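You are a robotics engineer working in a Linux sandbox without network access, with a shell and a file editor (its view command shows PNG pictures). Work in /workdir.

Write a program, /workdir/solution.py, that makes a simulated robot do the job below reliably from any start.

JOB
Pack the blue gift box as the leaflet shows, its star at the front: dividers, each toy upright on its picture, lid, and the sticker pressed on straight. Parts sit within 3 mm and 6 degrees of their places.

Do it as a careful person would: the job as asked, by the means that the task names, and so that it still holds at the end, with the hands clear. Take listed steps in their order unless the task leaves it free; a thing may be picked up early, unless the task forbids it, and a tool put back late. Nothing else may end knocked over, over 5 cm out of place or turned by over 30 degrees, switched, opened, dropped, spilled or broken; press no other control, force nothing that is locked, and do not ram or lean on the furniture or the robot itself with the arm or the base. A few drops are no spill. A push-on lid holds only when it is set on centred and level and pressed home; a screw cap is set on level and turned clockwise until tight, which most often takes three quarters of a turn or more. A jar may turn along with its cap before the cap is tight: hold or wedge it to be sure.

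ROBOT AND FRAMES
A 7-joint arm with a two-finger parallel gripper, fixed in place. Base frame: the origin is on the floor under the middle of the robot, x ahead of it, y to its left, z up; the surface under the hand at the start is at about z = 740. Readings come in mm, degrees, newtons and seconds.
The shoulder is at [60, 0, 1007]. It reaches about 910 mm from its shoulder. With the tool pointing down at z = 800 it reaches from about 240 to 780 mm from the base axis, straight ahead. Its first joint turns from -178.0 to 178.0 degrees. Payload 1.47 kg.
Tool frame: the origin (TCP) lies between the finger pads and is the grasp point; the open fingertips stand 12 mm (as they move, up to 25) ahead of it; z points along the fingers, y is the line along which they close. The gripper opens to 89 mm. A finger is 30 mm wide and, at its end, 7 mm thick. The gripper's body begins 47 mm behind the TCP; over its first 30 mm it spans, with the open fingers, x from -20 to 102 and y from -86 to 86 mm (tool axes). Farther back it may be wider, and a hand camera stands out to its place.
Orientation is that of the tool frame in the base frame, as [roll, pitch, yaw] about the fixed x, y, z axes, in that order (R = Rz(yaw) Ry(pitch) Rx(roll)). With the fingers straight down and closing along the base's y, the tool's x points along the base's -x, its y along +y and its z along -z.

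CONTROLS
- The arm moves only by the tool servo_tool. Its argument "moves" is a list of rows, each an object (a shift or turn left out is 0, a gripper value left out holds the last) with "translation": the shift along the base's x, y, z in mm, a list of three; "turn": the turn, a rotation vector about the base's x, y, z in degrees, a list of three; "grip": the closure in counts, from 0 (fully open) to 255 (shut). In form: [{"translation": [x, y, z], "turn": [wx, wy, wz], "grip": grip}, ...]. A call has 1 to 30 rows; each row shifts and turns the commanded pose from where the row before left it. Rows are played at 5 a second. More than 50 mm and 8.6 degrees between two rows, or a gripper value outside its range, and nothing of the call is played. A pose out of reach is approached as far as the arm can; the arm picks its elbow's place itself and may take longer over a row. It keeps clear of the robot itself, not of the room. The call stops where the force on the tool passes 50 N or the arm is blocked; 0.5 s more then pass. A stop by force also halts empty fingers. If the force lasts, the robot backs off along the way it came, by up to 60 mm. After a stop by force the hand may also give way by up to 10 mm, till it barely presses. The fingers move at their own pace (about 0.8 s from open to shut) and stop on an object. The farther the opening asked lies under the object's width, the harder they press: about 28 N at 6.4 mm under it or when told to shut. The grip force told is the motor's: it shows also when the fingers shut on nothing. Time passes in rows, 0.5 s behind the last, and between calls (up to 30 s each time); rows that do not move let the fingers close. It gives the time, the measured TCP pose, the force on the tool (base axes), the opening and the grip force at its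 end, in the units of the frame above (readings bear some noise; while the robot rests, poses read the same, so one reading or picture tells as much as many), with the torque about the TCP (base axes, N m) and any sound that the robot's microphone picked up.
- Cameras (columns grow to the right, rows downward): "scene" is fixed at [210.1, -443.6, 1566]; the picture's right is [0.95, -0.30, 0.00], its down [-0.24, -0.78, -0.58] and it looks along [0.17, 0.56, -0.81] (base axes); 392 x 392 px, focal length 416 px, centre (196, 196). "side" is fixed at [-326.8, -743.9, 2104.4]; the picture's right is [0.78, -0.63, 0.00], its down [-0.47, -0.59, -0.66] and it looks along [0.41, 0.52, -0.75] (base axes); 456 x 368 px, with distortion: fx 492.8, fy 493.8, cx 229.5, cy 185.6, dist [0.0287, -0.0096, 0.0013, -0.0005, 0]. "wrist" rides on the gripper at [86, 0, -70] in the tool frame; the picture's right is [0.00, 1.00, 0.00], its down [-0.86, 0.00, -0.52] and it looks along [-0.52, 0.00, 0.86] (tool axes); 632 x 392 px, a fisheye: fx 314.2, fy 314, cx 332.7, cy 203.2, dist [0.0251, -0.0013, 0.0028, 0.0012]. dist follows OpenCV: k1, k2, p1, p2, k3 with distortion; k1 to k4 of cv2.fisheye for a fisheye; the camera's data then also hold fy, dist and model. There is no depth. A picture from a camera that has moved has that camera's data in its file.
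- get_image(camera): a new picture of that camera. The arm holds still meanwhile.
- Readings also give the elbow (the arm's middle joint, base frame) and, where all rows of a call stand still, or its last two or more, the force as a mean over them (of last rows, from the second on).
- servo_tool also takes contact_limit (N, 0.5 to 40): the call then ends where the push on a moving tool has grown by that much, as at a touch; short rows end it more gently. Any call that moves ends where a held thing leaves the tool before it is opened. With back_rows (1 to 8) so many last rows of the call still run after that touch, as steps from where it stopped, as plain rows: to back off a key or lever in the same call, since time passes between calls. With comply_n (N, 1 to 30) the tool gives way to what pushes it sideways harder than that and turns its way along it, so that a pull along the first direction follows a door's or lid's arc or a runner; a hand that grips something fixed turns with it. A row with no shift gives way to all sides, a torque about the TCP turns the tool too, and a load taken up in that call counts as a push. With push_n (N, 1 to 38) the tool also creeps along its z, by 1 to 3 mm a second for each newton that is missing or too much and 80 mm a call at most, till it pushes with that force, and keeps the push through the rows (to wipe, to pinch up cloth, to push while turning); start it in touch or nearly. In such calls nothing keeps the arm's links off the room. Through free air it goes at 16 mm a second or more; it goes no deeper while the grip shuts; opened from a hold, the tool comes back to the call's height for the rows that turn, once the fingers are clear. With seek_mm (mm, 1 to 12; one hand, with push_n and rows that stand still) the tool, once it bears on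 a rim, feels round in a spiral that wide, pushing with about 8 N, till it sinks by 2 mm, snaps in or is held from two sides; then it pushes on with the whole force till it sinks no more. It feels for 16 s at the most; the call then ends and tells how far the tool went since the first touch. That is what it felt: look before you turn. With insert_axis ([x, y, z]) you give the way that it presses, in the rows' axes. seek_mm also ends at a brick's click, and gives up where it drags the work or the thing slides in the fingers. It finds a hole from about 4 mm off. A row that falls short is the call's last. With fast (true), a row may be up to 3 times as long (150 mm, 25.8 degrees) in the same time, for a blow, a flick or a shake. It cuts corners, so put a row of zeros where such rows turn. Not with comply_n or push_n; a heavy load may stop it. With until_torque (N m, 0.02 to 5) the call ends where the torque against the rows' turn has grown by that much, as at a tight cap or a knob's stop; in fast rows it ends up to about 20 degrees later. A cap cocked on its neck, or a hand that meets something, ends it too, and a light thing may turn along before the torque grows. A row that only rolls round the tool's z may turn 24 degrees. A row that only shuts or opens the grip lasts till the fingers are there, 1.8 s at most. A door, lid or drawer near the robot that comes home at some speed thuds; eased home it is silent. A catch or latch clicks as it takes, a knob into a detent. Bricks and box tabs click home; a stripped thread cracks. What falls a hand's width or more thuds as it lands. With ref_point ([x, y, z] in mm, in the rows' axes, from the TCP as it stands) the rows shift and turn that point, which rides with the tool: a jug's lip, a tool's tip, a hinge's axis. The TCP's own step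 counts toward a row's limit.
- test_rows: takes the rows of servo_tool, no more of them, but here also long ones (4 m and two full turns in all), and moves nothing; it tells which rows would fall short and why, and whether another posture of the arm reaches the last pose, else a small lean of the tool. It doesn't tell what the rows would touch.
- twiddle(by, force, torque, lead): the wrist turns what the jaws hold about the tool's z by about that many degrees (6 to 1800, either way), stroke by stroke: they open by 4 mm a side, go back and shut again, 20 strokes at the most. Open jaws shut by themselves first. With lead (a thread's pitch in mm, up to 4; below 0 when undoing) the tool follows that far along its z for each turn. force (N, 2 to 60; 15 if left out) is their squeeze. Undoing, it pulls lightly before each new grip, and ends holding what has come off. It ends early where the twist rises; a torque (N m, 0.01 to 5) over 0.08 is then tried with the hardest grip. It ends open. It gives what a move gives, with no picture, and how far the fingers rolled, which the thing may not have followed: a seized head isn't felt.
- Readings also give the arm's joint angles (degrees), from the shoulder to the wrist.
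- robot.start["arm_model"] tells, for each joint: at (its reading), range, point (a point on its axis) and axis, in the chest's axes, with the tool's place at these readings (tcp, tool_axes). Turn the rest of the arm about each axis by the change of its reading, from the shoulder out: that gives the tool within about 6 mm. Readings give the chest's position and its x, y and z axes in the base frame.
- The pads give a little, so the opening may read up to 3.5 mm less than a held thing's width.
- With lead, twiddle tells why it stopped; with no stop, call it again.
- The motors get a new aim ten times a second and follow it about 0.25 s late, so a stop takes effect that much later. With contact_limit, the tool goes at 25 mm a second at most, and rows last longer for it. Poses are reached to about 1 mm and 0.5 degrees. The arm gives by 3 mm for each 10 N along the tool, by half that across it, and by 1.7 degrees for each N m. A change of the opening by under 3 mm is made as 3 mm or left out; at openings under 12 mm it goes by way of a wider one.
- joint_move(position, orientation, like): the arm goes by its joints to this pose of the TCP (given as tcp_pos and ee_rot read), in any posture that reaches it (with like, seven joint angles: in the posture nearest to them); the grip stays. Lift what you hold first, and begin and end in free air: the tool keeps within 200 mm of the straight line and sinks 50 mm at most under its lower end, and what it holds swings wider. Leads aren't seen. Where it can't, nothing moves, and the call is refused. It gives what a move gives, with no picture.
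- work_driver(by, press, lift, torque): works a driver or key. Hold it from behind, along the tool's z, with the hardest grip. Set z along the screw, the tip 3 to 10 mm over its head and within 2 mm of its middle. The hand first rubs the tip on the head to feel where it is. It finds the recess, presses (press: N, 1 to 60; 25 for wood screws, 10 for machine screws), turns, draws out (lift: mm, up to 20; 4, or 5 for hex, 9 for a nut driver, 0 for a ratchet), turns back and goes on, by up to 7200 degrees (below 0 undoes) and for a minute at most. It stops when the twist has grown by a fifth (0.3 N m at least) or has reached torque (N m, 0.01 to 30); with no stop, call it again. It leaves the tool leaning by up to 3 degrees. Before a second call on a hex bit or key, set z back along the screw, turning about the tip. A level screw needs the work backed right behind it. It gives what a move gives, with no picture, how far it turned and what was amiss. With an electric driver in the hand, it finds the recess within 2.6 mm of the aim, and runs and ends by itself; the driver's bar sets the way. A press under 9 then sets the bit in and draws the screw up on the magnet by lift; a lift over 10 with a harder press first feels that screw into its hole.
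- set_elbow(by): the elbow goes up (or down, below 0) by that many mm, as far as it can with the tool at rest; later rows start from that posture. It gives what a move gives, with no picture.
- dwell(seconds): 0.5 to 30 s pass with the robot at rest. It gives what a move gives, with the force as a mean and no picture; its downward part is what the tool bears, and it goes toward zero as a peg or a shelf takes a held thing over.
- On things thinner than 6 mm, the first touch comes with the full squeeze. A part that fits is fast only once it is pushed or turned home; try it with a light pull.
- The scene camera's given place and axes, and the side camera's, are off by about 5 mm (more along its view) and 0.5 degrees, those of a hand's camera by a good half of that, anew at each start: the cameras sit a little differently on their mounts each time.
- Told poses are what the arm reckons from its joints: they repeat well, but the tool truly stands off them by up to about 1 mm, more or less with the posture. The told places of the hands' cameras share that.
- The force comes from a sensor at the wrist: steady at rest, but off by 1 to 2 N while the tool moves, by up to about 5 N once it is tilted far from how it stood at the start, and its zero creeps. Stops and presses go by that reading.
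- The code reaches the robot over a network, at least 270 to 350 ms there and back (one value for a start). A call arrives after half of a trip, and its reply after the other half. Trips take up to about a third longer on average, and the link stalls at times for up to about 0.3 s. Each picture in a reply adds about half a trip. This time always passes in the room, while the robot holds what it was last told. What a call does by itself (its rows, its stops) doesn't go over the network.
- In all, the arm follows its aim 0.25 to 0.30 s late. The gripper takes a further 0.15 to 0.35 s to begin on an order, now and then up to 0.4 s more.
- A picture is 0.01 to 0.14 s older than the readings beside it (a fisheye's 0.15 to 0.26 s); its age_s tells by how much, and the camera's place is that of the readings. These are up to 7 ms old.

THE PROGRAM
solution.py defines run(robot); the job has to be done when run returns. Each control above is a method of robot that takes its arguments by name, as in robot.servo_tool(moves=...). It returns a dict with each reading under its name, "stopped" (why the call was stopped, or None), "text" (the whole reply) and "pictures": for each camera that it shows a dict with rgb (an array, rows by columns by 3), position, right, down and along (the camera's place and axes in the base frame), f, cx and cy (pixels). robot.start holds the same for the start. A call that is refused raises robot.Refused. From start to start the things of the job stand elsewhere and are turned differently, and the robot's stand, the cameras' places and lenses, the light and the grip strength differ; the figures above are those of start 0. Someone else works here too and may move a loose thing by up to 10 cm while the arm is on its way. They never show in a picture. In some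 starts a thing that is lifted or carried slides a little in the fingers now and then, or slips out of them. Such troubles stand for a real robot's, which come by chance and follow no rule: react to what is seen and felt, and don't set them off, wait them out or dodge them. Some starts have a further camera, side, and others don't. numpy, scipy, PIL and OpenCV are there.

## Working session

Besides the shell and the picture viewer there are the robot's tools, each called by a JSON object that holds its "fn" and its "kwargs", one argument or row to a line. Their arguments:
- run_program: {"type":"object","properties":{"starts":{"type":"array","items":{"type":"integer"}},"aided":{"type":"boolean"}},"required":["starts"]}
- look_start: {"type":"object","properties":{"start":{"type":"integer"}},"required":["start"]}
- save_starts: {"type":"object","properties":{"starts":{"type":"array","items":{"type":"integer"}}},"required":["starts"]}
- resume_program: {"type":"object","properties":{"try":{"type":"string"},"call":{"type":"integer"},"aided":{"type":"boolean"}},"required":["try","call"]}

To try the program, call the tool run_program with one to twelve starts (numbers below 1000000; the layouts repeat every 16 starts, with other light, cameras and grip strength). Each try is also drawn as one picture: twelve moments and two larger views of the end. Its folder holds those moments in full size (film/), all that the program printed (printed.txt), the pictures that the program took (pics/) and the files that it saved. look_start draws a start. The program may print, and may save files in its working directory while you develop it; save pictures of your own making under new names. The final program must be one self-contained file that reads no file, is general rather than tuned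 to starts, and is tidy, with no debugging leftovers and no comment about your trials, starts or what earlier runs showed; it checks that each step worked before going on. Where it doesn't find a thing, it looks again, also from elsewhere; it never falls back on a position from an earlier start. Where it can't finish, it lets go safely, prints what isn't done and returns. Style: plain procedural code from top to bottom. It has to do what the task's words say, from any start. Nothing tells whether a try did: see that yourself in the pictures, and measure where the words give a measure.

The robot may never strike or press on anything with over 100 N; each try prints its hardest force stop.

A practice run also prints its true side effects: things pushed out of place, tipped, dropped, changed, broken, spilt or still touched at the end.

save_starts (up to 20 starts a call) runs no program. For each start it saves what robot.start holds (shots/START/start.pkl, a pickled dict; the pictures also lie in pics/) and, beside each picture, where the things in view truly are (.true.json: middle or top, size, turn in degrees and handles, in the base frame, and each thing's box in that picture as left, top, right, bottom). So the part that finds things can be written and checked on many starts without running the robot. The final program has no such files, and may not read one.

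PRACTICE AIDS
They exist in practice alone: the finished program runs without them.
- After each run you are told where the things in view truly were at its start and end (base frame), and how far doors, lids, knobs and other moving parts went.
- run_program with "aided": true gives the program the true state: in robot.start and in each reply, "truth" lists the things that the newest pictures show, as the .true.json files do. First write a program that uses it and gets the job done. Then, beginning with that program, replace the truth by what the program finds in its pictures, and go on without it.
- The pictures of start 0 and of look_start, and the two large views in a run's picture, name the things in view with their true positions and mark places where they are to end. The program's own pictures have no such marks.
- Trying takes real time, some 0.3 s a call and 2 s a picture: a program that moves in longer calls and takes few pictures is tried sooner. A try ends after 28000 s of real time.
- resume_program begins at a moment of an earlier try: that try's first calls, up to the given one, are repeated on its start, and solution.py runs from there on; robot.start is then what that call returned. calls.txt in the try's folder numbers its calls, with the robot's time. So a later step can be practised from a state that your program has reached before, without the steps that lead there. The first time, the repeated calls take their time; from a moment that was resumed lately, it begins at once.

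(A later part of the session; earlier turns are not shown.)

```bash
cd /workdir; cat src/a_head.py src/b_vision.py
```

```text
"""Packs the blue gift box: dividers, nine toys, lid and sticker.

Everything is found with the wrist camera. Lengths are in mm and angles in degrees.
A pose is a pair (place, axes) in the base frame.
"""
from functools import partial
from itertools import product

import cv2
import numpy as np
from scipy.optimize import linear_sum_assignment
from scipy.spatial.transform import Rotation

UP = np.array([0.0, 0.0, 1.0])
SHOULDER = np.array([60.0, 0.0, 1007.0])
CAMERA = np.array([86.2, 0.0, -70.25]), Rotation.from_euler('ZX', [90, -31.15], True).as_matrix()

# Colour classes: log(R/G), log(G/B) and log brightness against the table, then their spreads.
COLOURS = {
    'wood': (0.12, 0.27, 0.0, 0.04, 0.06, 0.35),
    'white': (0.0, 0.07, 0.25, 0.04, 0.07, 0.4),
    'dark': (-0.05, -0.05, -1.05, 0.07, 0.09, 0.35),
    'blue': (-0.26, -0.5, -0.45, 0.13, 0.15, 0.5),
    'yellow': (0.19, 1.0, 0.0, 0.06, 0.35, 0.45),
    'red': (0.98, 0.12, -0.5, 0.25, 0.12, 0.5),
    'green': (-0.65, 0.5, -0.5, 0.2, 0.12, 0.5),
    'teal': (-0.7, 0.02, -0.3, 0.25, 0.09, 0.5),
    'purple': (0.32, -0.44, -0.45, 0.09, 0.14, 0.4),
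    'pink': (0.46, -0.2, 0.05, 0.12, 0.08, 0.4),
    'orange': (0.58, 0.72, -0.1, 0.1, 0.18, 0.4),
    'brown': (0.31, 0.35, -0.55, 0.06, 0.12, 0.35),
}
CLASS = {name: k for k, name in enumerate(COLOURS)}

# Toys are turned shapes: (height, radius) along the outline and (upper height, colour) of the bands.
TOYS = {
    'skittle': ([(0, 11.8), (11, 15), (30.5, 7.5), (38, 7), (40, 8.2), (44, 8.7), (47.5, 7.8), (50, 5.4), (53, 1)],
                [(35, 'red'), (38.5, 'white'), (54, 'red')]),
    'tree': ([(0, 13.6), (6, 13.6), (6.1, 18), (20, 10.5), (21.5, 14.5), (34, 8.3), (36, 9), (45, 9), (53, 0.5)],
             [(6, 'brown'), (54, 'green')]),
    'rocket': ([(0, 17), (13, 11), (42, 11), (48, 7), (53, 1)],
               [(13, 'red'), (42, 'blue'), (54, 'white')]),
    'bell': ([(0, 18.5), (8, 13.5), (22, 11.5), (27, 6), (29, 5), (37, 6.3), (47, 6.3), (51, 3)],
             [(29, 'yellow'), (54, 'brown')]),
    'lighthouse': ([(0, 16), (35, 11), (35.1, 8.7), (45, 8.7), (45.1, 9.7), (52.5, 0.5)],
                   [(11.5, 'white'), (19.5, 'red'), (35.1, 'white'), (45, 'yellow'), (54, 'dark')]),
    'toadstool': ([(0, 12.5), (33, 8), (33.1, 16), (40, 16), (48.5, 8), (52, 1)],
                  [(33, 'white'), (54, 'orange')]),
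    'drum': ([(0, 16), (5.5, 16), (5.6, 14.3), (40.5, 14.3), (40.6, 16), (45.3, 16), (45.4, 13.5), (46.3, 13.5)],
             [(5.5, 'yellow'), (40.5, 'purple'), (45.4, 'yellow'), (54, 'white')]),
    'cupcake': ([(0, 12), (19.5, 16.5), (19.6, 17.3), (29.5, 16.7), (31, 12), (41, 10.5), (43.5, 4), (47, 4.8), (52.5, 1)],
                [(19.5, 'white'), (44, 'pink'), (54, 'red')]),
    'tower': ([(0, 15.3), (6, 15.3), (8, 11.5), (36, 11.5), (36.1, 14), (45, 14), (45.1, 11), (53, 0.5)],
              [(36, 'teal'), (45.1, 'white'), (54, 'teal')]),
}
# Dividers: length, colour, and place in the box (x, y, yaw).
DIVIDERS = {'back divider': (169, 'white', (0, 24.75, 0)), 'front divider': (169, 'white', (0, -24.75, 0)),
            'right divider': (151, 'yellow', (27.75, 0, 90)), 'left divider': (151, 'yellow', (-27.75, 0, 90))}
CELLS = [(x, y) for y in (49.5, 0, -49.5) for x in (55.5, 0, -55.5)]
# How far above a toy's foot the fingertips take it.
GRIP_HEIGHT = {'drum': 41.0, 'tower': 40.0, 'toadstool': 38.0}
STICKER_HEIGHT = 75.5
# Half the length and width of the ground that things cover.
FOOTPRINTS = {'box': (88, 79), 'lid': (92, 83), 'sticker': (20, 20), 'leaflet': (200, 150), **dict.fromkeys(DIVIDERS, (90, 8))}

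# Spreads of a fit (shift and turn in the thing's own axes) for a thing that stands on something level.
STANDING = (15, 15, 0, 0, 0, 8)
# How far the hand can pitch before more than its fingertips touch the table.
PITCHES = (-55, 47)

W = {'table': 740.0, 'mount': np.zeros(6), 'wood': np.array([150.0, 132.0, 100.0]),
     'seen': {}, 'home': {}, 'fallen': set(), 'closed': False}
ARM = {}
LOAD = {}


class Trouble(Exception):
    """A step did not work out."""


def require(fine, trouble):
    if not fine:
        raise Trouble(trouble)


# ---------------------------------------------------------------- geometry

def turn(vector):
    return Rotation.from_rotvec(vector, degrees=True).as_matrix()


def about_z(angle):
    return turn(angle * UP)


def unit(v):
    return v / np.linalg.norm(v, axis=-1, keepdims=True)


def wrap(angle):
    return (angle + 180) % 360 - 180


def heading(v):
    return np.degrees(np.arctan2(v[1], v[0]))


def tilt(pose):
    return np.degrees(np.arccos(np.clip(pose[1][2, 2], -1, 1)))


def upright(x, y, height, yaw=0.0):
    return np.array([x, y, W['table'] + height]), about_z(yaw)


def outward(pose, points):
    """Points of a pose's own frame, in the base frame."""
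    return np.asarray(points, float) @ pose[1].T + pose[0]


def inward(pose, points):
    return (np.asarray(points, float) - pose[0]) @ pose[1]


def compose(pose, local):
    return outward(pose, local[0]), pose[1] @ local[1]


def inverse(pose):
    return -pose[0] @ pose[1], pose[1].T


def turned(pose, vector):
    return pose[0], pose[1] @ turn(vector)


def raised(pose, height):
    return pose[0] + height * UP, pose[1]


def apart(a, b):
    """The distance and the angle between two poses."""
    return np.linalg.norm(a[0] - b[0]), np.degrees(Rotation.from_matrix(a[1] @ b[1].T).magnitude())


def nudged(pose, change):
    """The pose after a shift and a turn in its own axes."""
    return outward(pose, change[:3]), pose[1] @ turn(change[3:6])


def grid(xs, ys, zs=(0,)):
    return np.stack(np.meshgrid(xs, ys, zs, indexing='ij'), -1).reshape(-1, 3).astype(float)


def tip_reach(width):
    """How far the fingertips stand ahead of the TCP."""
    return np.interp(width, [0, 6, 11, 22, 33, 44, 67, 89], [24.4, 25.1, 25.4, 25.4, 24.9, 23.7, 19.6, 12.2])


# ---------------------------------------------------------------- pictures

def eye(view):
    return compose(nudged(view['tool'], W['mount']), CAMERA)


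def project(view, points):
    q = inward(eye(view), points)
    off = np.hypot(q[..., 0], q[..., 1]) + 1e-9
    angle = np.minimum(np.arctan2(off, q[..., 2]), 1.4)
    bent = angle * np.polyval(view['lens'], angle * angle)
    return q[..., :2] * (bent / off)[..., None] * view['focal'] + view['centre']


def sample(image, pixels):
    flat = pixels.reshape(-1, 2)
    padded = np.resize(flat, (len(flat) // 1024 + 1, 1024, 2)).astype(np.float32)
    values = cv2.remap(image, padded, None, cv2.INTER_LINEAR)
    return values.reshape((-1,) + image.shape[2:])[:len(flat)].reshape(pixels.shape[:-1] + image.shape[2:])


def features(rgb):
    logs = np.log(np.maximum(rgb, 0) + 10)
    return np.stack([logs[..., 0] - logs[..., 1], logs[..., 1] - logs[..., 2], np.log(rgb.mean(-1) + 10)], -1)


def sharpened(rgb):
    """Gives each pixel the colour of its calmest neighbour, so that few mixed colours stay along the edges."""
    unrest = sum(cv2.Sobel(rgb, -1, k, 1 - k) ** 2 for k in (0, 1)).sum(-1)
    shifts = [(i, j) for i in (0, -1, 1) for j in (0, -1, 1)]
    calmest = np.argmin([np.roll(unrest, shift, (0, 1)) for shift in shifts], axis=0)
    return np.choose(calmest[..., None], [np.roll(rgb, shift, (0, 1)) for shift in shifts])


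def make_view(picture, width):
    """A picture with its camera, a likelihood map for each colour class and a mask of what the fingers leave free."""
    axes = Rotation.from_matrix(np.array([picture['right'], picture['down'], picture['along']]).T).as_matrix()
    tool = compose((np.array(picture['position'], float), axes), inverse(CAMERA))
    view = {'tool': tool,
            'lens': np.append(np.array(picture['dist'][:4])[::-1], 1.0),
            'focal': np.array([picture['f'], picture['fy']]),
            'centre': np.array([picture['cx'], picture['cy']]) - 0.5}
    rgb = cv2.GaussianBlur(picture['rgb'].astype(np.float32), (0, 0), 0.6)
    raw = features(rgb)
    wood = (abs(raw[..., 0] - 0.13) < 0.11) & (abs(raw[..., 1] - 0.31) < 0.13) & (rgb[..., 1] > 55)
    if wood.mean() > 0.03:
        W['wood'] = np.median(rgb[wood], axis=0)
    view['rgb'] = rgb * (np.array([150, 132, 100]) / W['wood']).astype(np.float32)
    seen = features(sharpened(view['rgb'])) - np.float32([0, 0, np.log(137)])
    table = np.float32(list(COLOURS.values()))
    odds = np.array([(1 + (((seen - row[:3]) / row[3:]) ** 2).sum(-1) / 5) ** -4 / row[3:].prod() ** 0.5
                     for row in table])
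    free = np.ones(rgb.shape[:2], np.uint8)
    tip = tip_reach(width)
    for side in (-1, 1):
        for inner, outer, ahead in ((-0.5, 8.5, 0), (0, 14, 16), (0, 30, 36)):
            part = grid((-18, 17), side * (width / 2 + np.array([inner, outer])), (tip + 1 - ahead, -47))
            hull = cv2.convexHull(np.round(project(view, outward(tool, part))).astype(np.int32))
            cv2.fillConvexPoly(free, hull, 0)
    view['free'] = (free * (rgb.max(-1) > 4)).astype(np.float32)
    view['class'] = (odds / odds.sum(0)).astype(np.float32)
    return view


# ---------------------------------------------------------------- fitting edges

def edge(start, end, out, colour, step=4.0):
    """Rows (point, tangent, outward direction, class) along a straight edge that has the colour inside."""
    start, end = np.array(start, float), np.array(end, float)
    count = max(3, int(np.linalg.norm(end - start) / step))
    points = start + (np.arange(count)[:, None] + 0.5) / count * (end - start)
    return np.hstack([points, np.tile([*unit(end - start), *out, CLASS[colour]], (count, 1))])


def block_outline(low, high, colour, camera, step=4.0):
    """The outline of a block as it is seen from a camera place given in the block's frame."""
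    ends, rows = np.array([low, high], float), []
    for along in range(3):
        a, b = (along + 1) % 3, (along + 2) % 3
        for i, j in ((0, 0), (0, 1), (1, 0), (1, 1)):
            corners = ends.copy()
            corners[:, a], corners[:, b] = ends[i, a], ends[j, b]
            out = np.zeros(3)
            out[a], out[b] = 2 * i - 1, 2 * j - 1
            facing = (camera - corners[0]) * out > 0
            if facing[a] != facing[b]:
                rows.append(edge(corners[0], corners[1], out, colour, step))
    return np.vstack(rows)


def find_edges(view, pose, rows, reach):
    """Seeks each edge point up to reach pixels across its edge. Gives those found and how many are in sight."""
    points = outward(pose, rows[:, :3])
    pixels = project(view, points)
    tangent = unit(project(view, points + 0.2 * rows[:, 3:6] @ pose[1].T) - pixels)
    normal = tangent[:, ::-1] * [1, -1]
    normal *= np.sign(((project(view, points + 0.2 * rows[:, 6:9] @ pose[1].T) - pixels) * normal).sum(1))[:, None]
    steps = np.arange(-reach - 2, reach + 2.1, 0.5)
    line = pixels[:, None] + steps[:, None] * normal[:, None]
    inside = np.zeros(line.shape[:2])
    for k in np.unique(rows[:, 9]).astype(int):
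        inside[rows[:, 9] == k] = sample(view['class'][k], line[rows[:, 9] == k])
    free = sample(view['free'], line) > 0.99
    drop = (inside[:, :-8] + inside[:, 1:-7] - inside[:, 7:-1] - inside[:, 8:]) / 2 * free[:, :-8] * free[:, 8:]
    best = (drop * (1 - 0.3 * (steps[4:-4] / reach) ** 2)).argmax(1)
    found = drop[np.arange(len(rows)), best] > 0.4
    offset = steps[4:-4][best]
    near = np.arange(-2.5, 2.6, 0.5)
    for _ in range(2):
        colours = sample(view['rgb'], pixels[:, None] + (offset[:, None] + near)[..., None] * normal[:, None])
        contrast = colours[:, :2].mean(1) - colours[:, -2:].mean(1)
        slope = np.maximum((-np.diff(colours, axis=1) * contrast[:, None]).sum(2), 0) ** 2 + 1e-9
        offset = offset + slope @ (near[1:] - 0.25) / slope.sum(1)
    in_sight = free[:, len(steps) // 2].sum()
    return rows[found, :3], (pixels + offset[:, None] * normal)[found], normal[found], in_sight


def robust_solve(residuals, x, spread, scale):
    """Gauss-Newton on pixel residuals that leaves outliers aside. spread is the prior; 0 fixes a value."""
    free = np.flatnonzero(spread)
    x = x.copy()
    for _ in range(4):
        r = residuals(x)
        slope = np.array([(residuals(x + 0.05 * np.eye(len(x))[k]) - r) / 0.05 for k in free]).T
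        weight = 1 / (1 + (r / scale) ** 2) ** 2
        normal = slope.T @ (slope * weight[:, None]) + np.diag(1 / spread[free] ** 2)
        x[free] -= np.linalg.solve(normal, slope.T @ (weight * r) + x[free] / spread[free] ** 2)
    return x, residuals(x), np.sqrt(np.diag(np.linalg.inv(normal)))


def fit_edges(views, model, pose, spread, reach=12):
    """Fits a pose to edges. model(camera place) gives them; spread has six more values to fit the camera's mount.

    Gives the pose, the share of the edges in sight that agree with it and how uncertain its fitted values are.
    """
    spread = np.array(spread, float)
    mount = W['mount'].copy()
    x = np.zeros(len(spread))

    def placed(values):
        if len(values) > 6:
            W['mount'] = mount + values[6:]
        return nudged(pose, values)

    def residuals(values):
        now = placed(values)
        return np.concatenate([((project(view, outward(now, points)) - pixels) * normals).sum(1)
                               for view, (points, pixels, normals, _) in zip(views, hits)])

    for limit in (reach, reach, reach / 2, 3, 2):
        now = placed(x)
        hits = [find_edges(view, now, model(inward(now, eye(view)[0])), round(limit)) for view in views]
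        x, errors, doubt = robust_solve(residuals, x, spread, limit / 2)
    return placed(x), (abs(errors) < 1.2).sum() / max(sum(hit[3] for hit in hits), 10), doubt


# ---------------------------------------------------------------- matching colours

def toy_rings(kind):
    """Rings along a toy's outline, about its middle, and the class of each band between two of them."""
    outline, bands = np.array(TOYS[kind][0]), TOYS[kind][1]
    tops = np.array([top for top, _ in bands])
    heights = np.union1d(outline[:, 0], tops[:-1])
    circle = np.array([about_z(angle)[:, 0] for angle in range(0, 360, 15)])
    rings = np.interp(heights, *outline.T)[:, None, None] * circle + (heights - 26)[:, None, None] * UP
    return rings, [CLASS[bands[k][1]] for k in np.searchsorted(tops, heights[1:] - 0.01)]


def window(view, place, size):
    """The part of a view about a place, at size mm to a pixel: what each class gains and weighs at each pixel."""
    camera = eye(view)[0]
    axes = np.linalg.svd((place - camera)[None])[2][[1, 2]]
    axes = np.vstack([axes, unit(place - camera)]).T
    span = np.arange(-55, 55, size)
    pixels = project(view, place + grid(span, span)[:, [1, 0]] @ axes[:, :2].T)
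    weights = sample(view['free'], pixels) * np.where(np.arange(len(CLASS)) == CLASS['white'], 0.4, 1.0)[:, None]
    gains = (2 * np.array([sample(layer, pixels) for layer in view['class']]) - 1) * weights
    return {'eye': (camera, axes), 'focal': np.linalg.norm(place - camera) / size, 'centre': 55 / size,
            'shape': (len(span), len(span)), 'gains': gains, 'weights': weights}


def cover(rings, classes, pose, part):
    """Paints a toy into a window. Gives, for each class, what it gains there and the weight of the pixels it covers."""
    seen = inward(part['eye'], outward(pose, rings))
    pixels = np.int32(16 * (seen[..., :2] / seen[..., 2:] * part['focal'] + part['centre']))
    canvas = np.zeros(part['shape'], np.uint8)
    middles = (rings[1:, 0, 2] + rings[:-1, 0, 2]) / 2
    for k in np.argsort(-abs(middles - inward(pose, part['eye'][0])[2])):
        cv2.fillConvexPoly(canvas, cv2.convexHull(pixels[k:k + 2].reshape(-1, 2)), classes[k], shift=4)
    painted = np.flatnonzero(canvas)
    where = canvas.ravel()[painted], painted
    return np.array([np.bincount(where[0], part[name][where], len(CLASS)) for name in ('gains', 'weights')])


def likeness(views, kind, pose):
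    """How well the views show each one of a toy's colours at a pose, from 0 to 1."""
    gains, weights = sum(cover(*toy_rings(kind), pose, window(view, pose[0], 1.0)) for view in views)
    shares = (gains + weights + 20) / (2 * weights + 40)
    return np.exp(np.average(np.log(shares), weights=np.sqrt(weights) + 1e-6))


def fit_toy(views, kind, pose, spread, size=0.5):
    """Moves a toy, within the spread in its own axes, until it covers its colours. Gives the pose and the agreement."""
    spread = np.array(spread, float)
    rings, classes = toy_rings(kind)
    parts = [window(view, pose[0], size) for view in views]
    moves = np.diag([1, 1, 1, 2.5, 2.5, 2.5])[spread > 0]
    pairs = [a + sign * b for k, a in enumerate(moves) for b in moves[:k] for sign in (-1, 1)]
    moves = np.vstack([moves] + pairs)

    def worth(change):
        now = nudged(pose, change)
        gain, weight = sum(cover(rings, classes, now, part) for part in parts).sum(1) * size ** 2
        gain -= 50 * max(W['table'] - 1 - outward(now, rings)[..., 2].min(), 0) ** 2
        return gain - 5 * ((change / np.maximum(spread, 1e-6)) ** 2).sum(), gain / max(weight, 300 * len(views))

    x = np.zeros(6)
    best = worth(x)
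    for step in size * np.array([8, 4, 2, 1, 0.5]):
        for _ in range(10):
            before = best
            for change in np.vstack([moves, -moves]):
                tried = worth(x + step * change)
                if tried[0] > best[0]:
                    x, best = x + step * change, tried
            if best is before:
                break
    return nudged(pose, x), best[1]


def centre_toy(view, kind, pose):
    """Seen from straight above, a standing toy is a set of circles. Gives the pose at their centre, and their roundness."""
    camera = eye(view)[0]
    widest = max(radius * (camera[2] - pose[0][2]) / (camera[2] - pose[0][2] + 26 - height)
                 for height, radius in TOYS[kind][0])
    spokes = np.array([about_z(angle)[:, 0] for angle in range(0, 360, 10)])
    logs = np.log(view['rgb'] + 10)
    place = pose[0]
    for step, count in ((1.2, 8), (0.3, 4), (0.1, 3)):
        places = place + step * grid(range(-count, count + 1), range(-count, count + 1))
        circles = np.arange(3, widest + 2.5, max(step, 0.4))[:, None, None] * spokes
        slopes = np.diff(sample(logs, project(view, places[:, None, None] + circles)), axis=1)
        even = (slopes.mean(2) ** 2).sum((1, 2))
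        place = places[even.argmax()]
    return (place, pose[1]), even.max() / (slopes[even.argmax()] ** 2).mean(1).sum()
```

```bash
cd /workdir; cat src/c_find.py src/c_loose.py
```

```text
# ---------------------------------------------------------------- models

def lid_edges(camera):
    rows = [block_outline((-92, -83, 0), (92, 83, 22), 'blue', camera)]
    for a in (-1, 1):
        for b in (-1, 1):
            rows.append(edge((a * 8.25, b * 25, 22), (a * 8.25, b * 80, 22), (-a, 0, 0), 'blue'))
            rows.append(edge((a * 58, b * 8.25, 22), (a * 89, b * 8.25, 22), (0, -b, 0), 'blue'))
    rows = np.vstack(rows)
    return rows[(abs(rows[:, 0]) > 8) & (abs(rows[:, 1]) > 8)]


def box_edges(camera):
    if W['closed']:
        rows = lid_edges(camera - 44 * UP)
        return rows[rows[:, 2] > 1] + np.append(44 * UP, np.zeros(7))
    return block_outline((-88, -79, 0), (88, 79, 62), 'blue', camera)


def divider_edges(kind, camera):
    """The rim of a divider's top edge, about the middle of that edge. From close by, only the camera's end of it."""
    length, colour, _ = DIVIDERS[kind]
    end = length / 2
    rows = [edge((1 - end, 1.5 * side, 0), (end - 1, 1.5 * side, 0), (0, side, 0), colour, 2) for side in (-1, 1)]
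    rows += [edge((side * end, -0.8, 0), (side * end, 0.8, 0), (side, 0, 0), colour, 0.16) for side in (-1, 1)]
    rows = np.vstack(rows)
    return rows if camera[2] > 130 else rows[rows[:, 0] * np.sign(camera[0]) > end - 10]


def plate_edges(kind, camera):
    length, colour, _ = DIVIDERS[kind]
    return block_outline((-length / 2, -1.5, -36), (length / 2, 1.5, 0), colour, camera, 3)


def sticker_edges(camera):
    rows = [edge((22 * a, low, 0), (22 * a, high, 0), (a, 0, 0), 'white', 2) for a in (-1, 1)
            for low, high in ((-27, -6), (7, 27))]
    return np.vstack(rows + [edge((-21, 28 * b, 0), (21, 28 * b, 0), (0, b, 0), 'white', 2) for b in (-1, 1)])


def free_end_edges(camera):
    rows = sticker_edges(camera)
    return rows[rows[:, 1] > 0]


def frame_marks(x, y):
    return np.vstack([grid(np.arange(-x, x, 3), (-y, y)), grid((-x, x), np.arange(-y, y, 3))])


def pattern(kind):
    """How a thing looks from above: a height, the span of yaws, and (marks, classes, weight) terms."""
    if kind == 'box' and W['closed']:
        return 65, *pattern('lid')[1:]
    if kind == 'box':
        return 55, 180, [(frame_marks(86, 77), ['blue'], 0.6),
                         (grid(range(-60, 61, 6), range(-54, 55, 6)), ['white'], 0.5)]
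    if kind == 'lid':
        cross = np.vstack([grid(range(-84, 85, 3), (-3, 3)), grid((-3, 3), range(-75, 76, 3))])
        quarters = grid(np.r_[-84:-17:6, 18:85:6], np.r_[-78:-17:6, 18:79:6])
        return 22, 180, [(quarters, ['blue'], 0.6), (cross, ['yellow'], 0.4), (frame_marks(102, 93), ['blue'], -0.4)]
    if kind == 'sticker':
        feeder = np.vstack([grid(range(-39, 40, 6), range(36, 80, 6)), grid((-39, -30, 30, 39), range(12, 36, 6))])
        return STICKER_HEIGHT, 360, [(frame_marks(18, 24), ['white', 'pink'], 0.4), (feeder, ['dark'], 0.4),
                                     (grid(range(-12, 13, 3), range(-21, -2, 3)), ['pink'], 0.6),
                                     (grid((-33, 33), range(-27, -8, 3)), ['white'], -0.3)]
    if kind == 'leaflet':
        xs = range(-200, 201, 6)
        sheet, foot = grid(xs, range(6, 120, 6)), grid(xs, (3, 6, 9))
        table = np.vstack([grid(xs, (-12, -9, -6)), grid(np.r_[-245:-215:3, 215:245:3], (0, 6, 12))])
        return 0, 360, [(sheet, ['white', 'blue'], 0.6), (sheet, ['blue'], 5.0), (foot, ['white'], 0.6), (table, ['wood'], 0.8)]
    if kind in DIVIDERS:
        length, colour, _ = DIVIDERS[kind]
        xs = np.arange(6 - length / 2, length / 2 - 5, 3)
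        return 41, 180, [(grid(xs, (0,)), [colour], 1.0), (grid(xs, (-12, 12)), ['white', 'blue', 'dark'], -1.0),
                         (grid(xs, (-6, 6)), [colour], -0.4),
                         (grid((-length / 2 - 8, length / 2 + 8), (0,)), [colour], -0.2)]
    colours = sorted({colour for _, colour in TOYS[kind][1]})
    disc, ring = grid(range(-15, 16, 3), range(-15, 16, 3)), frame_marks(33, 33)
    terms = [(disc, [colour], 8.0) for colour in colours if colour not in ('white', 'brown')]
    return 26, 1, terms + [(disc, colours, 0.6), (ring, colours, -0.6), (ring, ['wood'], 0.6)]


# ---------------------------------------------------------------- searching

def ranked(found):
    """Pairs of something and its score, the best first."""
    return sorted(found, key=lambda one: -one[1])


def share(view, names):
    """How likely each pixel is to have one of these colours."""
    return sum(view['class'][CLASS[name]] for name in names)


def clearness(view, points):
    """How well a view shows these points: near, steep and free of the fingers."""
    way = eye(view)[0] - points
    distance = np.linalg.norm(way, axis=-1)
    return sample(view['free'], project(view, points)) * (way[..., 2] / distance) ** 2 * (300 / distance) ** 2


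def best_views(views, point, count):
    spots = point + grid((-25, 0, 25), (-25, 0, 25))
    return sorted(views, key=lambda view: -clearness(view, spots).min())[:count]


def scan(views, kind, count, taken=()):
    """The likeliest places of a thing on a plan of the table that is made from the views."""
    height, span, terms = pattern(kind)
    xs = np.arange(-840, 840, 3.0)
    plan = grid(xs + 60, xs, (W['table'] + height,)).reshape(len(xs), len(xs), 3)
    weights = [clearness(view, plan) ** 3 for view in views]
    pixels = [project(view, plan) for view in views]
    layers = [sum(w * sample(share(view, names), at) for view, w, at in zip(views, weights, pixels))
              / (sum(weights) + 1e-4) for _, names, _ in terms]
    layers = [cv2.GaussianBlur(layer.astype(np.float32), (0, 0), 0.5) for layer in layers]
    best, yaws = np.full(plan.shape[:2], -1.0), np.zeros(plan.shape[:2])
    for yaw in np.arange(0, span, 2.5 if kind in DIVIDERS else 6):
        score = 0
        for (marks, _, weight), layer in zip(terms, layers):
            cells = np.round(marks @ about_z(yaw).T / 3).astype(int)[:, :2]
            half = abs(cells).max()
            kernel = np.zeros((2 * half + 1,) * 2, np.float32)
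            np.add.at(kernel, tuple((cells + half).T), weight / len(marks))
            score = score + np.minimum(cv2.filter2D(layer, -1, kernel), 1 if weight <= 1 else 0.6 / (len(terms) - 3))
        yaws[score > best] = yaw
        best = np.maximum(best, score)
    best[np.hypot(xs[:, None], xs) > 840] = -1
    for pose, half in taken:
        best[(abs(inward(pose, plan)[..., :2]) < half).all(-1)] = -1
    found = []
    for _ in range(count):
        i, j = np.unravel_index(best.argmax(), best.shape)
        found.append(((plan[i, j].copy(), about_z(yaws[i, j])), best[i, j]))
        near = abs(inward(found[-1][0], plan))
        best[(near[..., 0] < (120 if kind in DIVIDERS else 27)) & (near[..., 1] < 27)] = -1
    return found


def within_box(place):
    return (abs(inward(W['seen']['box'], place)[:2]) < (85, 76)).all()


def refit(views, kind, pose, spread, reach=12):
    """The pose of a thing after fitting it to the views, or None where they don't show it there."""
    if kind in TOYS:
        rough, agreement = fit_toy(views, kind, pose, (*spread[:5], 0))
        if agreement > 0.25 and apart(rough, pose)[0] > 6:
            return rough
        pose, roundness = centre_toy(views[0], kind, pose)
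        return pose if roundness > 0.5 and (agreement > 0.25 or within_box(pose[0])) else None
    models = {'box': box_edges, 'lid': lid_edges, 'sticker': sticker_edges, 'free end': free_end_edges}
    model = models.get(kind, partial(divider_edges, kind))
    pose, agreement, doubt = fit_edges(views, model, pose, spread, reach)
    return pose if agreement > 0.5 else None


def seek(views, kind, taken=()):
    """Where the views show a thing on the table, the likeliest place first."""
    found = []
    for pose, score in scan(views, kind, 6 if kind in TOYS else 3, taken):
        near = best_views(views, pose[0], 2)
        if kind in TOYS:
            fits = [fit_toy([view], kind, pose, (15, 15, 0, 0, 0, 0), 1.0) for view in near]
            pose, agreement = max(fits, key=lambda fit: fit[1])
            score = (score + agreement) / 2 - 0.13
        elif kind in ('box', 'lid') and score > 0.45:
            base = outward(pose, (0, 0, W['table'] - pose[0][2]))
            fits = [fit_edges(near, box_edges if kind == 'box' else lid_edges, (base, pose[1] @ about_z(yaw)),
                              (15, 15, 2, 0, 0, 8), 14) for yaw in (0, 90)]
            pose, score, _ = max(fits, key=lambda fit: fit[1])
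        if score > 0.3:
            found.append((pose, score))
    return ranked(found)


def match(view, points, classes):
    """For each set of points, how well their colours agree with the view, from -1 to 1."""
    pixels = project(view, points)
    gain = np.full(pixels.shape[:-1], -1.0)
    for k in np.unique(classes):
        gain[..., classes == k] += 2 * sample(view['class'][k], pixels[..., classes == k, :])
    weight = np.where(classes == CLASS['white'], 0.4, 1.0)
    return gain * sample(view['free'], pixels) @ weight / weight.sum()


def read_floor(views, box):
    """The box's pose with its star at the front, and the cell whose picture shows each toy."""
    floor_view = best_views(views, box[0], 1)[0]
    readings = []
    for yaw in (0, 180):
        pose = box[0], box[1] @ about_z(yaw)
        scores = []
        for outline, bands in TOYS.values():
            spots = grid(range(-18, 19), range(1, 53))
            spots = spots[abs(spots[:, 0]) < np.interp(spots[:, 1], *np.array(outline).T, right=0)]
            band = np.searchsorted([top for top, _ in bands], spots[:, 1])
            marks = np.array([(spots - [0, 26.5, 0]) * 0.735 + [x, y, 4] for x, y in CELLS])
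            classes = np.array([CLASS[colour] for _, colour in bands])[band]
            scores.append(match(floor_view, outward(pose, marks), classes))
        _, cells = linear_sum_assignment(scores, maximize=True)
        star = outward(pose, grid(range(-4, 5, 2), (-79,), range(24, 43, 2)))
        shown = [sample(view['class'][CLASS['yellow']] * view['free'], project(view, star)).mean()
                 for view in views if inward(pose, eye(view)[0])[1] < -160]
        readings.append((np.array(scores)[range(9), cells].mean() + max(shown, default=0), pose, cells))
    _, pose, cells = max(readings, key=lambda reading: reading[0])
    return pose, {kind: CELLS[cell] for cell, kind in sorted(zip(cells, TOYS))}


# ---------------------------------------------------------------- things that lie or lean in any way

def any_toy_pose(views, kind, place):
    """The best fit of a toy about the first view's line of sight to a place, and its score."""
    rings, classes = toy_rings(kind)
    camera = eye(views[0])[0]
    leans = [about_z(yaw) @ turn([0, lean, 0]) for lean, step in ((0, 360), (45, 45), (90, 30), (135, 45), (180, 360))
             for yaw in range(0, 360, step)]
    starts = []
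    for height in (14, 32, 50, 70, 95):
        spot = place + (camera - place) * (W['table'] + height - place[2]) / (camera[2] - place[2])
        parts = [window(view, spot, 2.0) for view in views]
        poses = [(spot + shift * axes[:, 2], axes) for axes in leans for shift in (-7, 7)]
        starts += [(pose, sum(cover(rings[:, ::2], classes, pose, part)[0].sum() for part in parts)) for pose in poses]
    fits = [fit_toy(views, kind, pose, (20, 20, 20, 40, 40, 0), 1.5) for pose, _ in ranked(starts)[:4]]
    pose, agreement = fit_toy(views, kind, ranked(fits)[0][0], (20, 20, 20, 40, 40, 0), 0.7)
    return pose, (agreement + likeness(views, kind, pose)) / 2


def hunt(views, terms, near, wobble, others):
    """The poses about a place that put marks on their colours, by a random search that keeps off the other places."""
    random = np.random.default_rng(0)
    middle = terms[0][0].mean(0)

    def worth(x):
        axes = Rotation.from_euler('xyz', x[:, 3:], True).as_matrix()
        score = -sum(1.0 * (np.linalg.norm(x[:, :3] - other, axis=1) < 12) for other in others)
        for (marks, _, weight), layer in zip(terms, layers):
            points = x[:, None, :3] + (marks - middle) @ axes.transpose(0, 2, 1)
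            score += weight * np.mean([sample(one, project(view, points)) for view, one in zip(views, layer)], (0, 2))
            score -= 0.02 * (weight > 0) * np.maximum(W['table'] - points[..., 2].min(1), 0)
        return score

    x = random.uniform(-1, 1, (30000, 6)) * [100, 100, 48, wobble, 60, 90] + [*near[:2], W['table'] + 50, 0, 0, 0]
    for blur, keep, rounds in ((6, 1500, 50), (3, 600, 80), (1.5, 150, 80)):
        layers = [[cv2.GaussianBlur(share(view, names) * view['free'] + 0.4 * (1 - view['free']), (0, 0), blur)
                   for view in views] for _, names, _ in terms]
        x = x[np.argsort(-worth(x))[:keep]]
        scores = worth(x)
        for _ in range(rounds):
            tried = x + random.normal(0, blur, x.shape) * [1, 1, 1, 3, 0.7, 0.7] * random.uniform(0.3, 1.6, (keep, 1))
            gained = worth(tried)
            x[gained > scores], scores = tried[gained > scores], np.maximum(gained, scores)
    found = []
    for one, score in ranked(zip(x, scores)):
        axes = Rotation.from_euler('xyz', one[3:], True).as_matrix()
        pose = one[:3] - axes @ middle, axes
        if all(np.greater(apart(pose, other), (6, 15)).any() for other, _ in found):
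            found.append((pose, score))
    return found[:4]


def other_edge(divider):
    return nudged(divider, np.array([0, 0, -36, 180, 0, 0]))


def slot_contrast(views, kind, pose):
    """How much more the faces show slots where a divider at this pose has them than at its other edge."""
    def shown(view, heights):
        slots = grid((-aside, aside), (0,), heights)[:, None]
        inside, beside = (np.log(sample(view['rgb'], project(view, outward(pose, slots + grid(xs, (0,))))) + 10)
                          for xs in (np.linspace(-1.5, 1.5, 5), (-6, 6)))
        return np.linalg.norm(inside - beside.mean(1, keepdims=True), axis=-1).max(1).mean()

    aside, sign = (27.75, 1) if DIVIDERS[kind][0] > 160 else (24.75, -1)
    return sign * np.mean([shown(view, (-5, -8, -11)) - shown(view, (-25, -28, -31)) for view in views])


def any_divider_pose(views, kind, place):
    length, colour, _ = DIVIDERS[kind]
    xs = np.linspace(3 - length / 2, length / 2 - 3, 8)
    halo = np.vstack([grid(xs, (0,), (-42, 6)), grid(xs, (-7, 7), (-18,)),
                      grid((-length / 2 - 6, length / 2 + 6), (0,), range(-30, -5, 6))])
    terms = [(grid(xs, (0,), (-4, -18, -32)), [colour], 1.0), (halo, [colour], -0.7)]
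    others = [outward(pose, (0, 0, -18)) for name, pose in W['seen'].items() if name in DIVIDERS and name != kind]
    fits = []
    for pose, score in hunt(views, terms, place, 90, others):
        pose, agreement, _ = fit_edges(views, partial(plate_edges, kind), pose, (8, 8, 8, 15, 8, 8), 8)
        contrast = slot_contrast(views, kind, pose)
        fits.append((pose if contrast > 0 else other_edge(pose), (score + agreement + min(abs(contrast), 0.3)) / 2.3))
    return ranked(fits)[0]


def any_lid_pose(views, place):
    terms = [(marks[::5] + 22 * UP, names, weight) for marks, names, weight in pattern('lid')[2]]
    return ranked(fit_edges(views, lid_edges, turned(pose, yaw * UP), (10, 10, 15, 8, 8, 8), 14)[:2]
                  for pose, _ in hunt(views, terms, place, 50, ()) for yaw in (0, 90))[0]


def any_pose(views, kind, place):
    """The likeliest pose of a toy, a divider or the lid near a place, and its score."""
    views = best_views(views, place, 3)
    if kind == 'lid':
        return any_lid_pose(views, place)
    return any_toy_pose(views, kind, place) if kind in TOYS else any_divider_pose(views, kind, place)
```

```bash
cd /workdir; cat src/d_move.py src/e_plan.py
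```

```text
# ---------------------------------------------------------------- moving

def pointing(yaw, pitch=0.0):
    """Tool axes with the fingers down and the camera looking toward yaw; pitch raises its gaze."""
    return about_z(yaw) @ turn([0, -pitch, 0]) @ np.diag([-1.0, 1.0, -1.0])


def bearing(place):
    return heading(place - SHOULDER)


def polar(angle, radius, height):
    return np.append(SHOULDER[:2], W['table'] + height) + about_z(angle)[:, 0] * radius


def camera_at(place, height, axes):
    """The tool pose that has the camera at a height straight above a place."""
    return np.append(place[:2], W['table'] + height) - axes @ (CAMERA[0] + W['mount'][:3]), axes


def overhead(place, height, offset, pitch):
    """A tool pose from which the camera gazes at a place; offset is its yaw against the bearing."""
    axes = pointing(bearing(place) + offset, pitch)
    gaze = axes @ CAMERA[1][:, 2]
    return camera_at(place + gaze * (height - 30) / gaze[2], height, axes)


def tips_at(place, axes, width):
    """The tool pose that has the fingertips at a place."""
    return place - tip_reach(width) * axes[:, 2], axes


def roll(pose):
    """About what the last joint reads at a tool pose."""
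    return wrap(bearing(pose[0]) - heading(pose[1][:, 1]) - 90)


def easy_yaw(place, yaw):
    """Of yaw and its opposite, the one that keeps the last joint nearer its middle."""
    return yaw + 180 * (abs(roll((place, pointing(yaw)))) > 90)


def stretch(pose):
    """How far the wrist is from the shoulder at a tool pose."""
    along = pose[1][:, 2]
    flange = pose[0] - 247 * along - SHOULDER
    return np.linalg.norm(flange - 76 * unit(flange - along * (flange @ along)))


def reachable(pose):
    """The pose, drawn in toward the robot as far as the arm needs."""
    while stretch(pose) > 638:
        pose = pose[0] - 3 * about_z(bearing(pose[0]))[:, 0], pose[1]
    return pose


def note(reply, asked=None):
    """Keeps the readings and the pose that the arm is commanded to, and notices a lost load. True where nothing stopped."""
    pose = np.array(reply['tcp_pos'], float), Rotation.from_euler('xyz', reply['ee_rot'], True).as_matrix()
    arrived = asked and not reply['stopped'] and np.less(apart(pose, asked), (2.5, 1.5)).all()
    ARM.update(pose=pose, aim=asked if arrived else pose, width=reply['width'])
    if LOAD and (ARM['width'] < LOAD['narrowest'] or 'left the tool' in str(reply['stopped'])):
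        kind = LOAD['kind']
        W['seen'][kind] = upright(*outward(pose, LOAD['held'][0])[:2], 26)
        W['fallen'].add(kind)
        LOAD.clear()
        raise Trouble(f'the {kind} slipped out of the fingers')
    return not reply['stopped']


def follow(robot, poses, step, **limits):
    """Goes through the poses on straight lines, step mm to a row. True where nothing stopped the tool."""
    rows = []
    for start, end in zip([ARM['aim']] + poses, poses):
        shift = end[0] - start[0]
        spin = Rotation.from_matrix(end[1] @ start[1].T).as_rotvec(degrees=True)
        count = int(max(np.linalg.norm(shift) / step, np.linalg.norm(spin) / 8)) + 1
        rows += [{'translation': (shift / count).tolist(), 'turn': (spin / count).tolist()}] * count
    return all(note(robot.servo_tool(moves=rows[k:k + 30], **limits), poses[-1]) for k in range(0, len(rows), 30))


def move(robot, pose, step=45.0, **limits):
    return follow(robot, [pose], step, **limits)


def lift(robot, height, step=45.0, **limits):
    return move(robot, reachable(raised(ARM['aim'], height)), step, **limits)


def grip(robot, opening):
    counts = np.interp(opening, [0, 6.1, 10.7, 22.1, 32.8, 44.1, 66.8, 88.8], [255, 240, 224, 192, 160, 128, 64, 0])
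    note(robot.servo_tool(moves=[{'grip': round(float(counts))}]), ARM['aim'])


def open_to(robot, opening):
    """Sets the opening of fingers that hold nothing."""
    if not LOAD and abs(ARM['width'] - opening) > 2:
        grip(robot, opening)


def swing(robot, pose):
    """Goes by the joints, on an arc about the robot, and ends with the elbow up."""
    sweep = bearing(pose[0]) - bearing(ARM['pose'][0])
    legs = int(abs(sweep) / 75) + 1
    for leg in range(1, legs + 1):
        back = sweep * (leg / legs - 1)
        radius = np.hypot(*(pose[0] - SHOULDER)[:2]) if leg == legs else 430
        stop = polar(bearing(pose[0]) + back, radius, pose[0][2] - W['table']), about_z(back) @ pose[1]
        like = [bearing(stop[0]), 10, 0, 115, 0, 60, roll(stop)]
        angles = Rotation.from_matrix(stop[1]).as_euler('xyz', degrees=True)
        try:
            clear = note(robot.joint_move(position=stop[0].tolist(), orientation=angles.tolist(),
                                          like=[float(angle) for angle in like]), stop)
        except robot.Refused:
            clear = move(robot, stop)
        require(clear, 'the arm met something on its way')


def carry(robot, pose):
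    """Takes the load straight across, at a calm pace, and turns it the way that the last joint allows."""
    start, level = ARM['aim'], max(ARM['aim'][0][2], pose[0][2])
    spin = bearing(pose[0]) - bearing(start[0]) - roll(pose) + roll(start)
    legs = [(start[0] + share * (pose[0] - start[0]), about_z(spin * (share - 1)) @ pose[1]) for share in (1 / 3, 2 / 3, 1)]
    path = [reachable(raised(stop, level - stop[0][2])) for stop in [start] + legs]
    require(follow(robot, path, 25), 'the arm met something on its way')


def travel(robot, pose):
    """Goes to a pose above the things on the table."""
    distance, angle = apart(ARM['pose'], pose)
    if LOAD and (distance > 40 or angle > 20):
        carry(robot, pose)
    elif distance > 130 or angle > 45:
        level = W['table'] + 190
        if ARM['pose'][0][2] < level - 15:
            lift(robot, level - ARM['pose'][0][2])
        swing(robot, reachable(raised(pose, max(level - pose[0][2], 0))))
    require(move(robot, reachable(pose)), 'the arm met something on its way')


def look(robot):
    return make_view(robot.get_image(camera='wrist')['pictures']['wrist'], ARM['width'])


def look_from(robot, pose):
    travel(robot, pose)
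    return look(robot)


# ---------------------------------------------------------------- choosing a hold

def obstacles(kind, near):
    """Points on what stands about a place, apart from the thing of this kind, from its upper outlines down."""
    ring = np.array([about_z(angle)[:, 0] * 15 for angle in range(0, 360, 20)]) + 24 * UP
    shapes = {'box': np.vstack([frame_marks(88, 79), frame_marks(85, 76)]) + 62 * UP,
              'lid': np.vstack([frame_marks(45, 10) + 44 * UP, grid(range(-91, 92, 13), range(-81, 82, 9), (22,))]),
              'sticker': np.vstack([frame_marks(22, 28), grid(range(-56, 57, 14), range(-3, 108, 11))]),
              'leaflet': np.vstack([grid(range(-230, 231, 20), (0.3 * z - 150,), (z,)) for z in range(50, 301, 50)])}
    shapes.update({name: grid(np.linspace(-length / 2, length / 2, 40), (0,)) for name, (length, _, _) in DIVIDERS.items()})
    rack = grid(range(-48, 49, 12), (-17, -6, 6, 17), (-23,))
    tops = np.vstack([outward(pose, shapes.get(name, ring)) for name, pose in W['seen'].items() if name != kind]
                     + [outward(pose, rack) for name, pose in W['home'].items() if name in DIVIDERS])
    points = np.vstack([tops - drop * UP for drop in range(0, 60, 12)])
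    points = points[points[:, 2] > W['table'] + 4]
    return points[np.argsort(np.linalg.norm((points - near)[:, :2], axis=1))[:3000]]


def clearance(tool, opening, points):
    """How far the hand at a pose stays from the points; below zero where they are in its way."""
    x, y, z = inward(tool, points).T
    tip, half = tip_reach(opening), opening / 2
    parts = ((0, 15, half + 7, tip), (0, 15, half + 13, tip - 8), (0, 18, half + 28, tip - 38),
             (41, 61, 60 + 0.6 * half, -47), (0, 46, 46, -77))
    gaps = np.array([[abs(x - middle) - long, abs(y) - wide, z - front] for middle, long, wide, front in parts])
    return (np.linalg.norm(np.maximum(gaps, 0), axis=1) + np.minimum(gaps.max(1), 0)).min()


def awkwardness(tool, opening, around):
    """What speaks against a tool pose: things near the hand, and the limits of the arm."""
    gap = clearance(tool, opening, around)
    strain = max(205 - stretch(tool), stretch(raised(tool, 30)) - 638, 0)
    twist = max(abs(roll(tool)) - 150 + (180 - tilt(tool)) / 1.5, 0)
    return max(12 - gap, 0) ** 2 + 50 * max(1.5 - gap, 0) + 3 * strain + strain ** 2 / 3 + 20 * twist + abs(roll(tool)) / 30


def steep_enough(axes):
    return axes[2, 2] < -0.56 and PITCHES[0] <= -np.degrees(np.arcsin(axes[2, 0])) <= PITCHES[1]


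def backed(tool, distance):
    """The tool pose a distance higher up, in the plane between the fingers."""
    return tool[0] + distance * unit(UP - tool[1][:, 1] * tool[1][2, 1]), tool[1]


def tip_height(tool, opening):
    """The height of the fingertips' lowest corner."""
    return outward(tool, grid((-15, 15), (-opening / 2 - 7, opening / 2 + 7), (tip_reach(opening),)))[:, 2].min()


def kept_above(tool, opening, level):
    return backed(tool, max(level - tip_height(tool, opening), 0) / np.sqrt(1 - tool[1][2, 1] ** 2))


def bite(tool, width, points):
    """How far inside the outline of the pads the deepest of these points lies."""
    x, _, z = inward(tool, points).T
    return np.minimum(15 - abs(x), tip_reach(width) - z).max()


def toy_width(kind, low, high):
    return 2 * np.interp(np.arange(low, high), *np.array(TOYS[kind][0]).T, right=0).max()


def toy_foot(kind, pose):
    """The height of a toy's lowest point."""
    return outward(pose, toy_rings(kind)[0])[..., 2].min()


def toy_grasp(kind, pose):
    """The grasp of a standing toy, and its opening, that keeps the hand clear of the neighbours and the arm at ease."""
    height = GRIP_HEIGHT.get(kind, 37.5)
    tips, width = pose[0] + (height - 26) * UP, toy_width(kind, height, 52)
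    around = obstacles(kind, tips)
    around = around[(around[:, 2] > tips[2] - 15) & (np.linalg.norm(around - tips, axis=1) < 220)]
    around = np.vstack([around, tips - 100 * UP])
    front = heading(W['seen']['box'][1][:, 0])
    options = []
    for yaw, pitch, lean, spare in product(range(0, 360, 15), (0, -7, 7, -14, 14, -21, 21, -28), (0, -6, 6), (14, 8)):
        grasp = tips_at(tips, pointing(front + yaw, pitch) @ turn([lean, 0, 0]), width)
        cost = awkwardness(grasp, width + spare, around) + abs(pitch) + 5 * abs(lean) - 5 * spare
        options.append(((grasp, width + spare), -cost))
    return ranked(options)[0][0]


def toy_holds(kind, pose):
    """The ways to take a toy that lies or leans, across its axis or from end to end: (path, opening, toy's pose, cost)."""
    pose = pose[0], about_z(heading(pose[1][:, 2])) @ turn([0, tilt(pose), 0])
    level = toy_foot(kind, pose) + 1
    for height, spin, slant in product((42, 26, 11), range(0, 360, 15), range(-180, 180, 10)):
        axes = pose[1] @ pointing(spin, slant)
        if steep_enough(axes) and (height - 26) * np.cos(np.radians(slant)) > -3:
            width, core = toy_width(kind, height - 12, height + 12), outward(pose, grid((0,), (0,), height - np.r_[20:33:2]))
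            stands = PITCHES[0] - 10 < slant < PITCHES[1] + 10
            for depth, spare in product((6, 12), (7, 14)):
                tool = kept_above(tips_at(core[3] + depth * axes[:, 2], axes, width), width + spare, level)
                depth = bite(tool, width, core)
                if depth > 3.5:
                    cost = 100 * (not stands) + max(abs(slant) - 50, 0) / 4 + 15 * (height != 42) - 4 * min(depth, 8) - 3 * spare
                    yield [backed(tool, 45), tool], width + spare, turned(pose, spin * UP), cost + (180 - tilt(tool)) / 4
    length = TOYS[kind][0][-1][0]
    middle = outward(pose, (0, 0, length / 2 - 26))
    for spin, side, aside in product(range(0, 360, 10), (90, -90), (0, -8, 8)):
        axes = pose[1] @ about_z(spin) @ turn([side, 0, 0])
        if steep_enough(axes):
            tool = kept_above(tips_at(middle + axes @ [aside, 0, 9], axes, length), length + 10, level)
            if bite(tool, length, outward(pose, [(0, 0, length - 26)])) > 4:
                yield [backed(tool, 45), tool], length + 10, pose, 120 + abs(aside) + (180 - tilt(tool)) / 4


def scoop(edge, along, twist, side, pitch):
    """The path on which the fingers get a divider's edge between them and raise it by twist; and that edge's pose then."""
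    risen = compose(turned(nudged(edge, -36 * np.eye(6)[2]), [twist, 0, 0]), (36 * UP, np.eye(3)))
    axes = risen[1] @ pointing(side, pitch)
    entry = tips_at(outward(edge, (along, 0, 0)) - risen[1] @ [0, 0.13 * twist, 11], axes, 3)
    return [(entry[0] + 35 * risen[1][:, 2], axes), entry, tips_at(outward(risen, (along, 0, -12)), axes, 3)], risen


def divider_holds(pose):
    """The ways to take a divider, by its faces at either edge or across its width: (path, opening, its pose, cost)."""
    for along, side, pitch in product((0, -25, 25, -50, 50), (0, 180), range(-45, 46, 15)):
        cost = abs(along) / 2 + abs(pitch) / 2
        for upper, twist in product((True, False), range(-45, 46, 15)):
            edge = pose if upper else other_edge(pose)
            path, risen = scoop(edge, along, twist, side, pitch)
            opening = 16 + abs(twist) / 4.5
            if steep_enough(path[1][1]) and tilt(risen) <= tilt(edge) + 1 and tip_height(path[1], opening) > W['table'] + 1:
                yield path, opening, risen if upper else other_edge(risen), cost + abs(twist) / 2 + 200 * (not upper)
        for face, twist in product((90, -90), range(-20, 21, 10)):
            axes = pose[1] @ turn([face + twist, 0, 0]) @ pointing(side, pitch)
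            if steep_enough(axes):
                tips = outward(pose, (along, 0, -18)) + (1.5 + 0.32 * abs(twist)) * axes[:, 2]
                tool = kept_above(tips_at(tips, axes, 36), 40, W['table'] - 0.3)
                edges = [outward(pose, grid(along + np.r_[-15:16:3], (0,), (z,))) for z in (0, -36)]
                if min(bite(tool, 36, points) for points in edges) > 0.5:
                    deeper = kept_above(backed(tool, -3.5), 40, W['table'] - 0.3)
                    yield [backed(tool, 30), tool, deeper], 46, pose, cost + 70 + 3 * abs(twist)


def best_hold(holds, around):
    """Of the holds, the one that suits hand and arm best: (path, opening, the thing's pose, clearance), or None."""
    rated = [((path, opening, pose, clearance(path[1], opening, around)), -cost - awkwardness(path[1], opening, around))
             for path, opening, pose, cost in holds]
    return ranked(rated)[0][0] if rated else None
```

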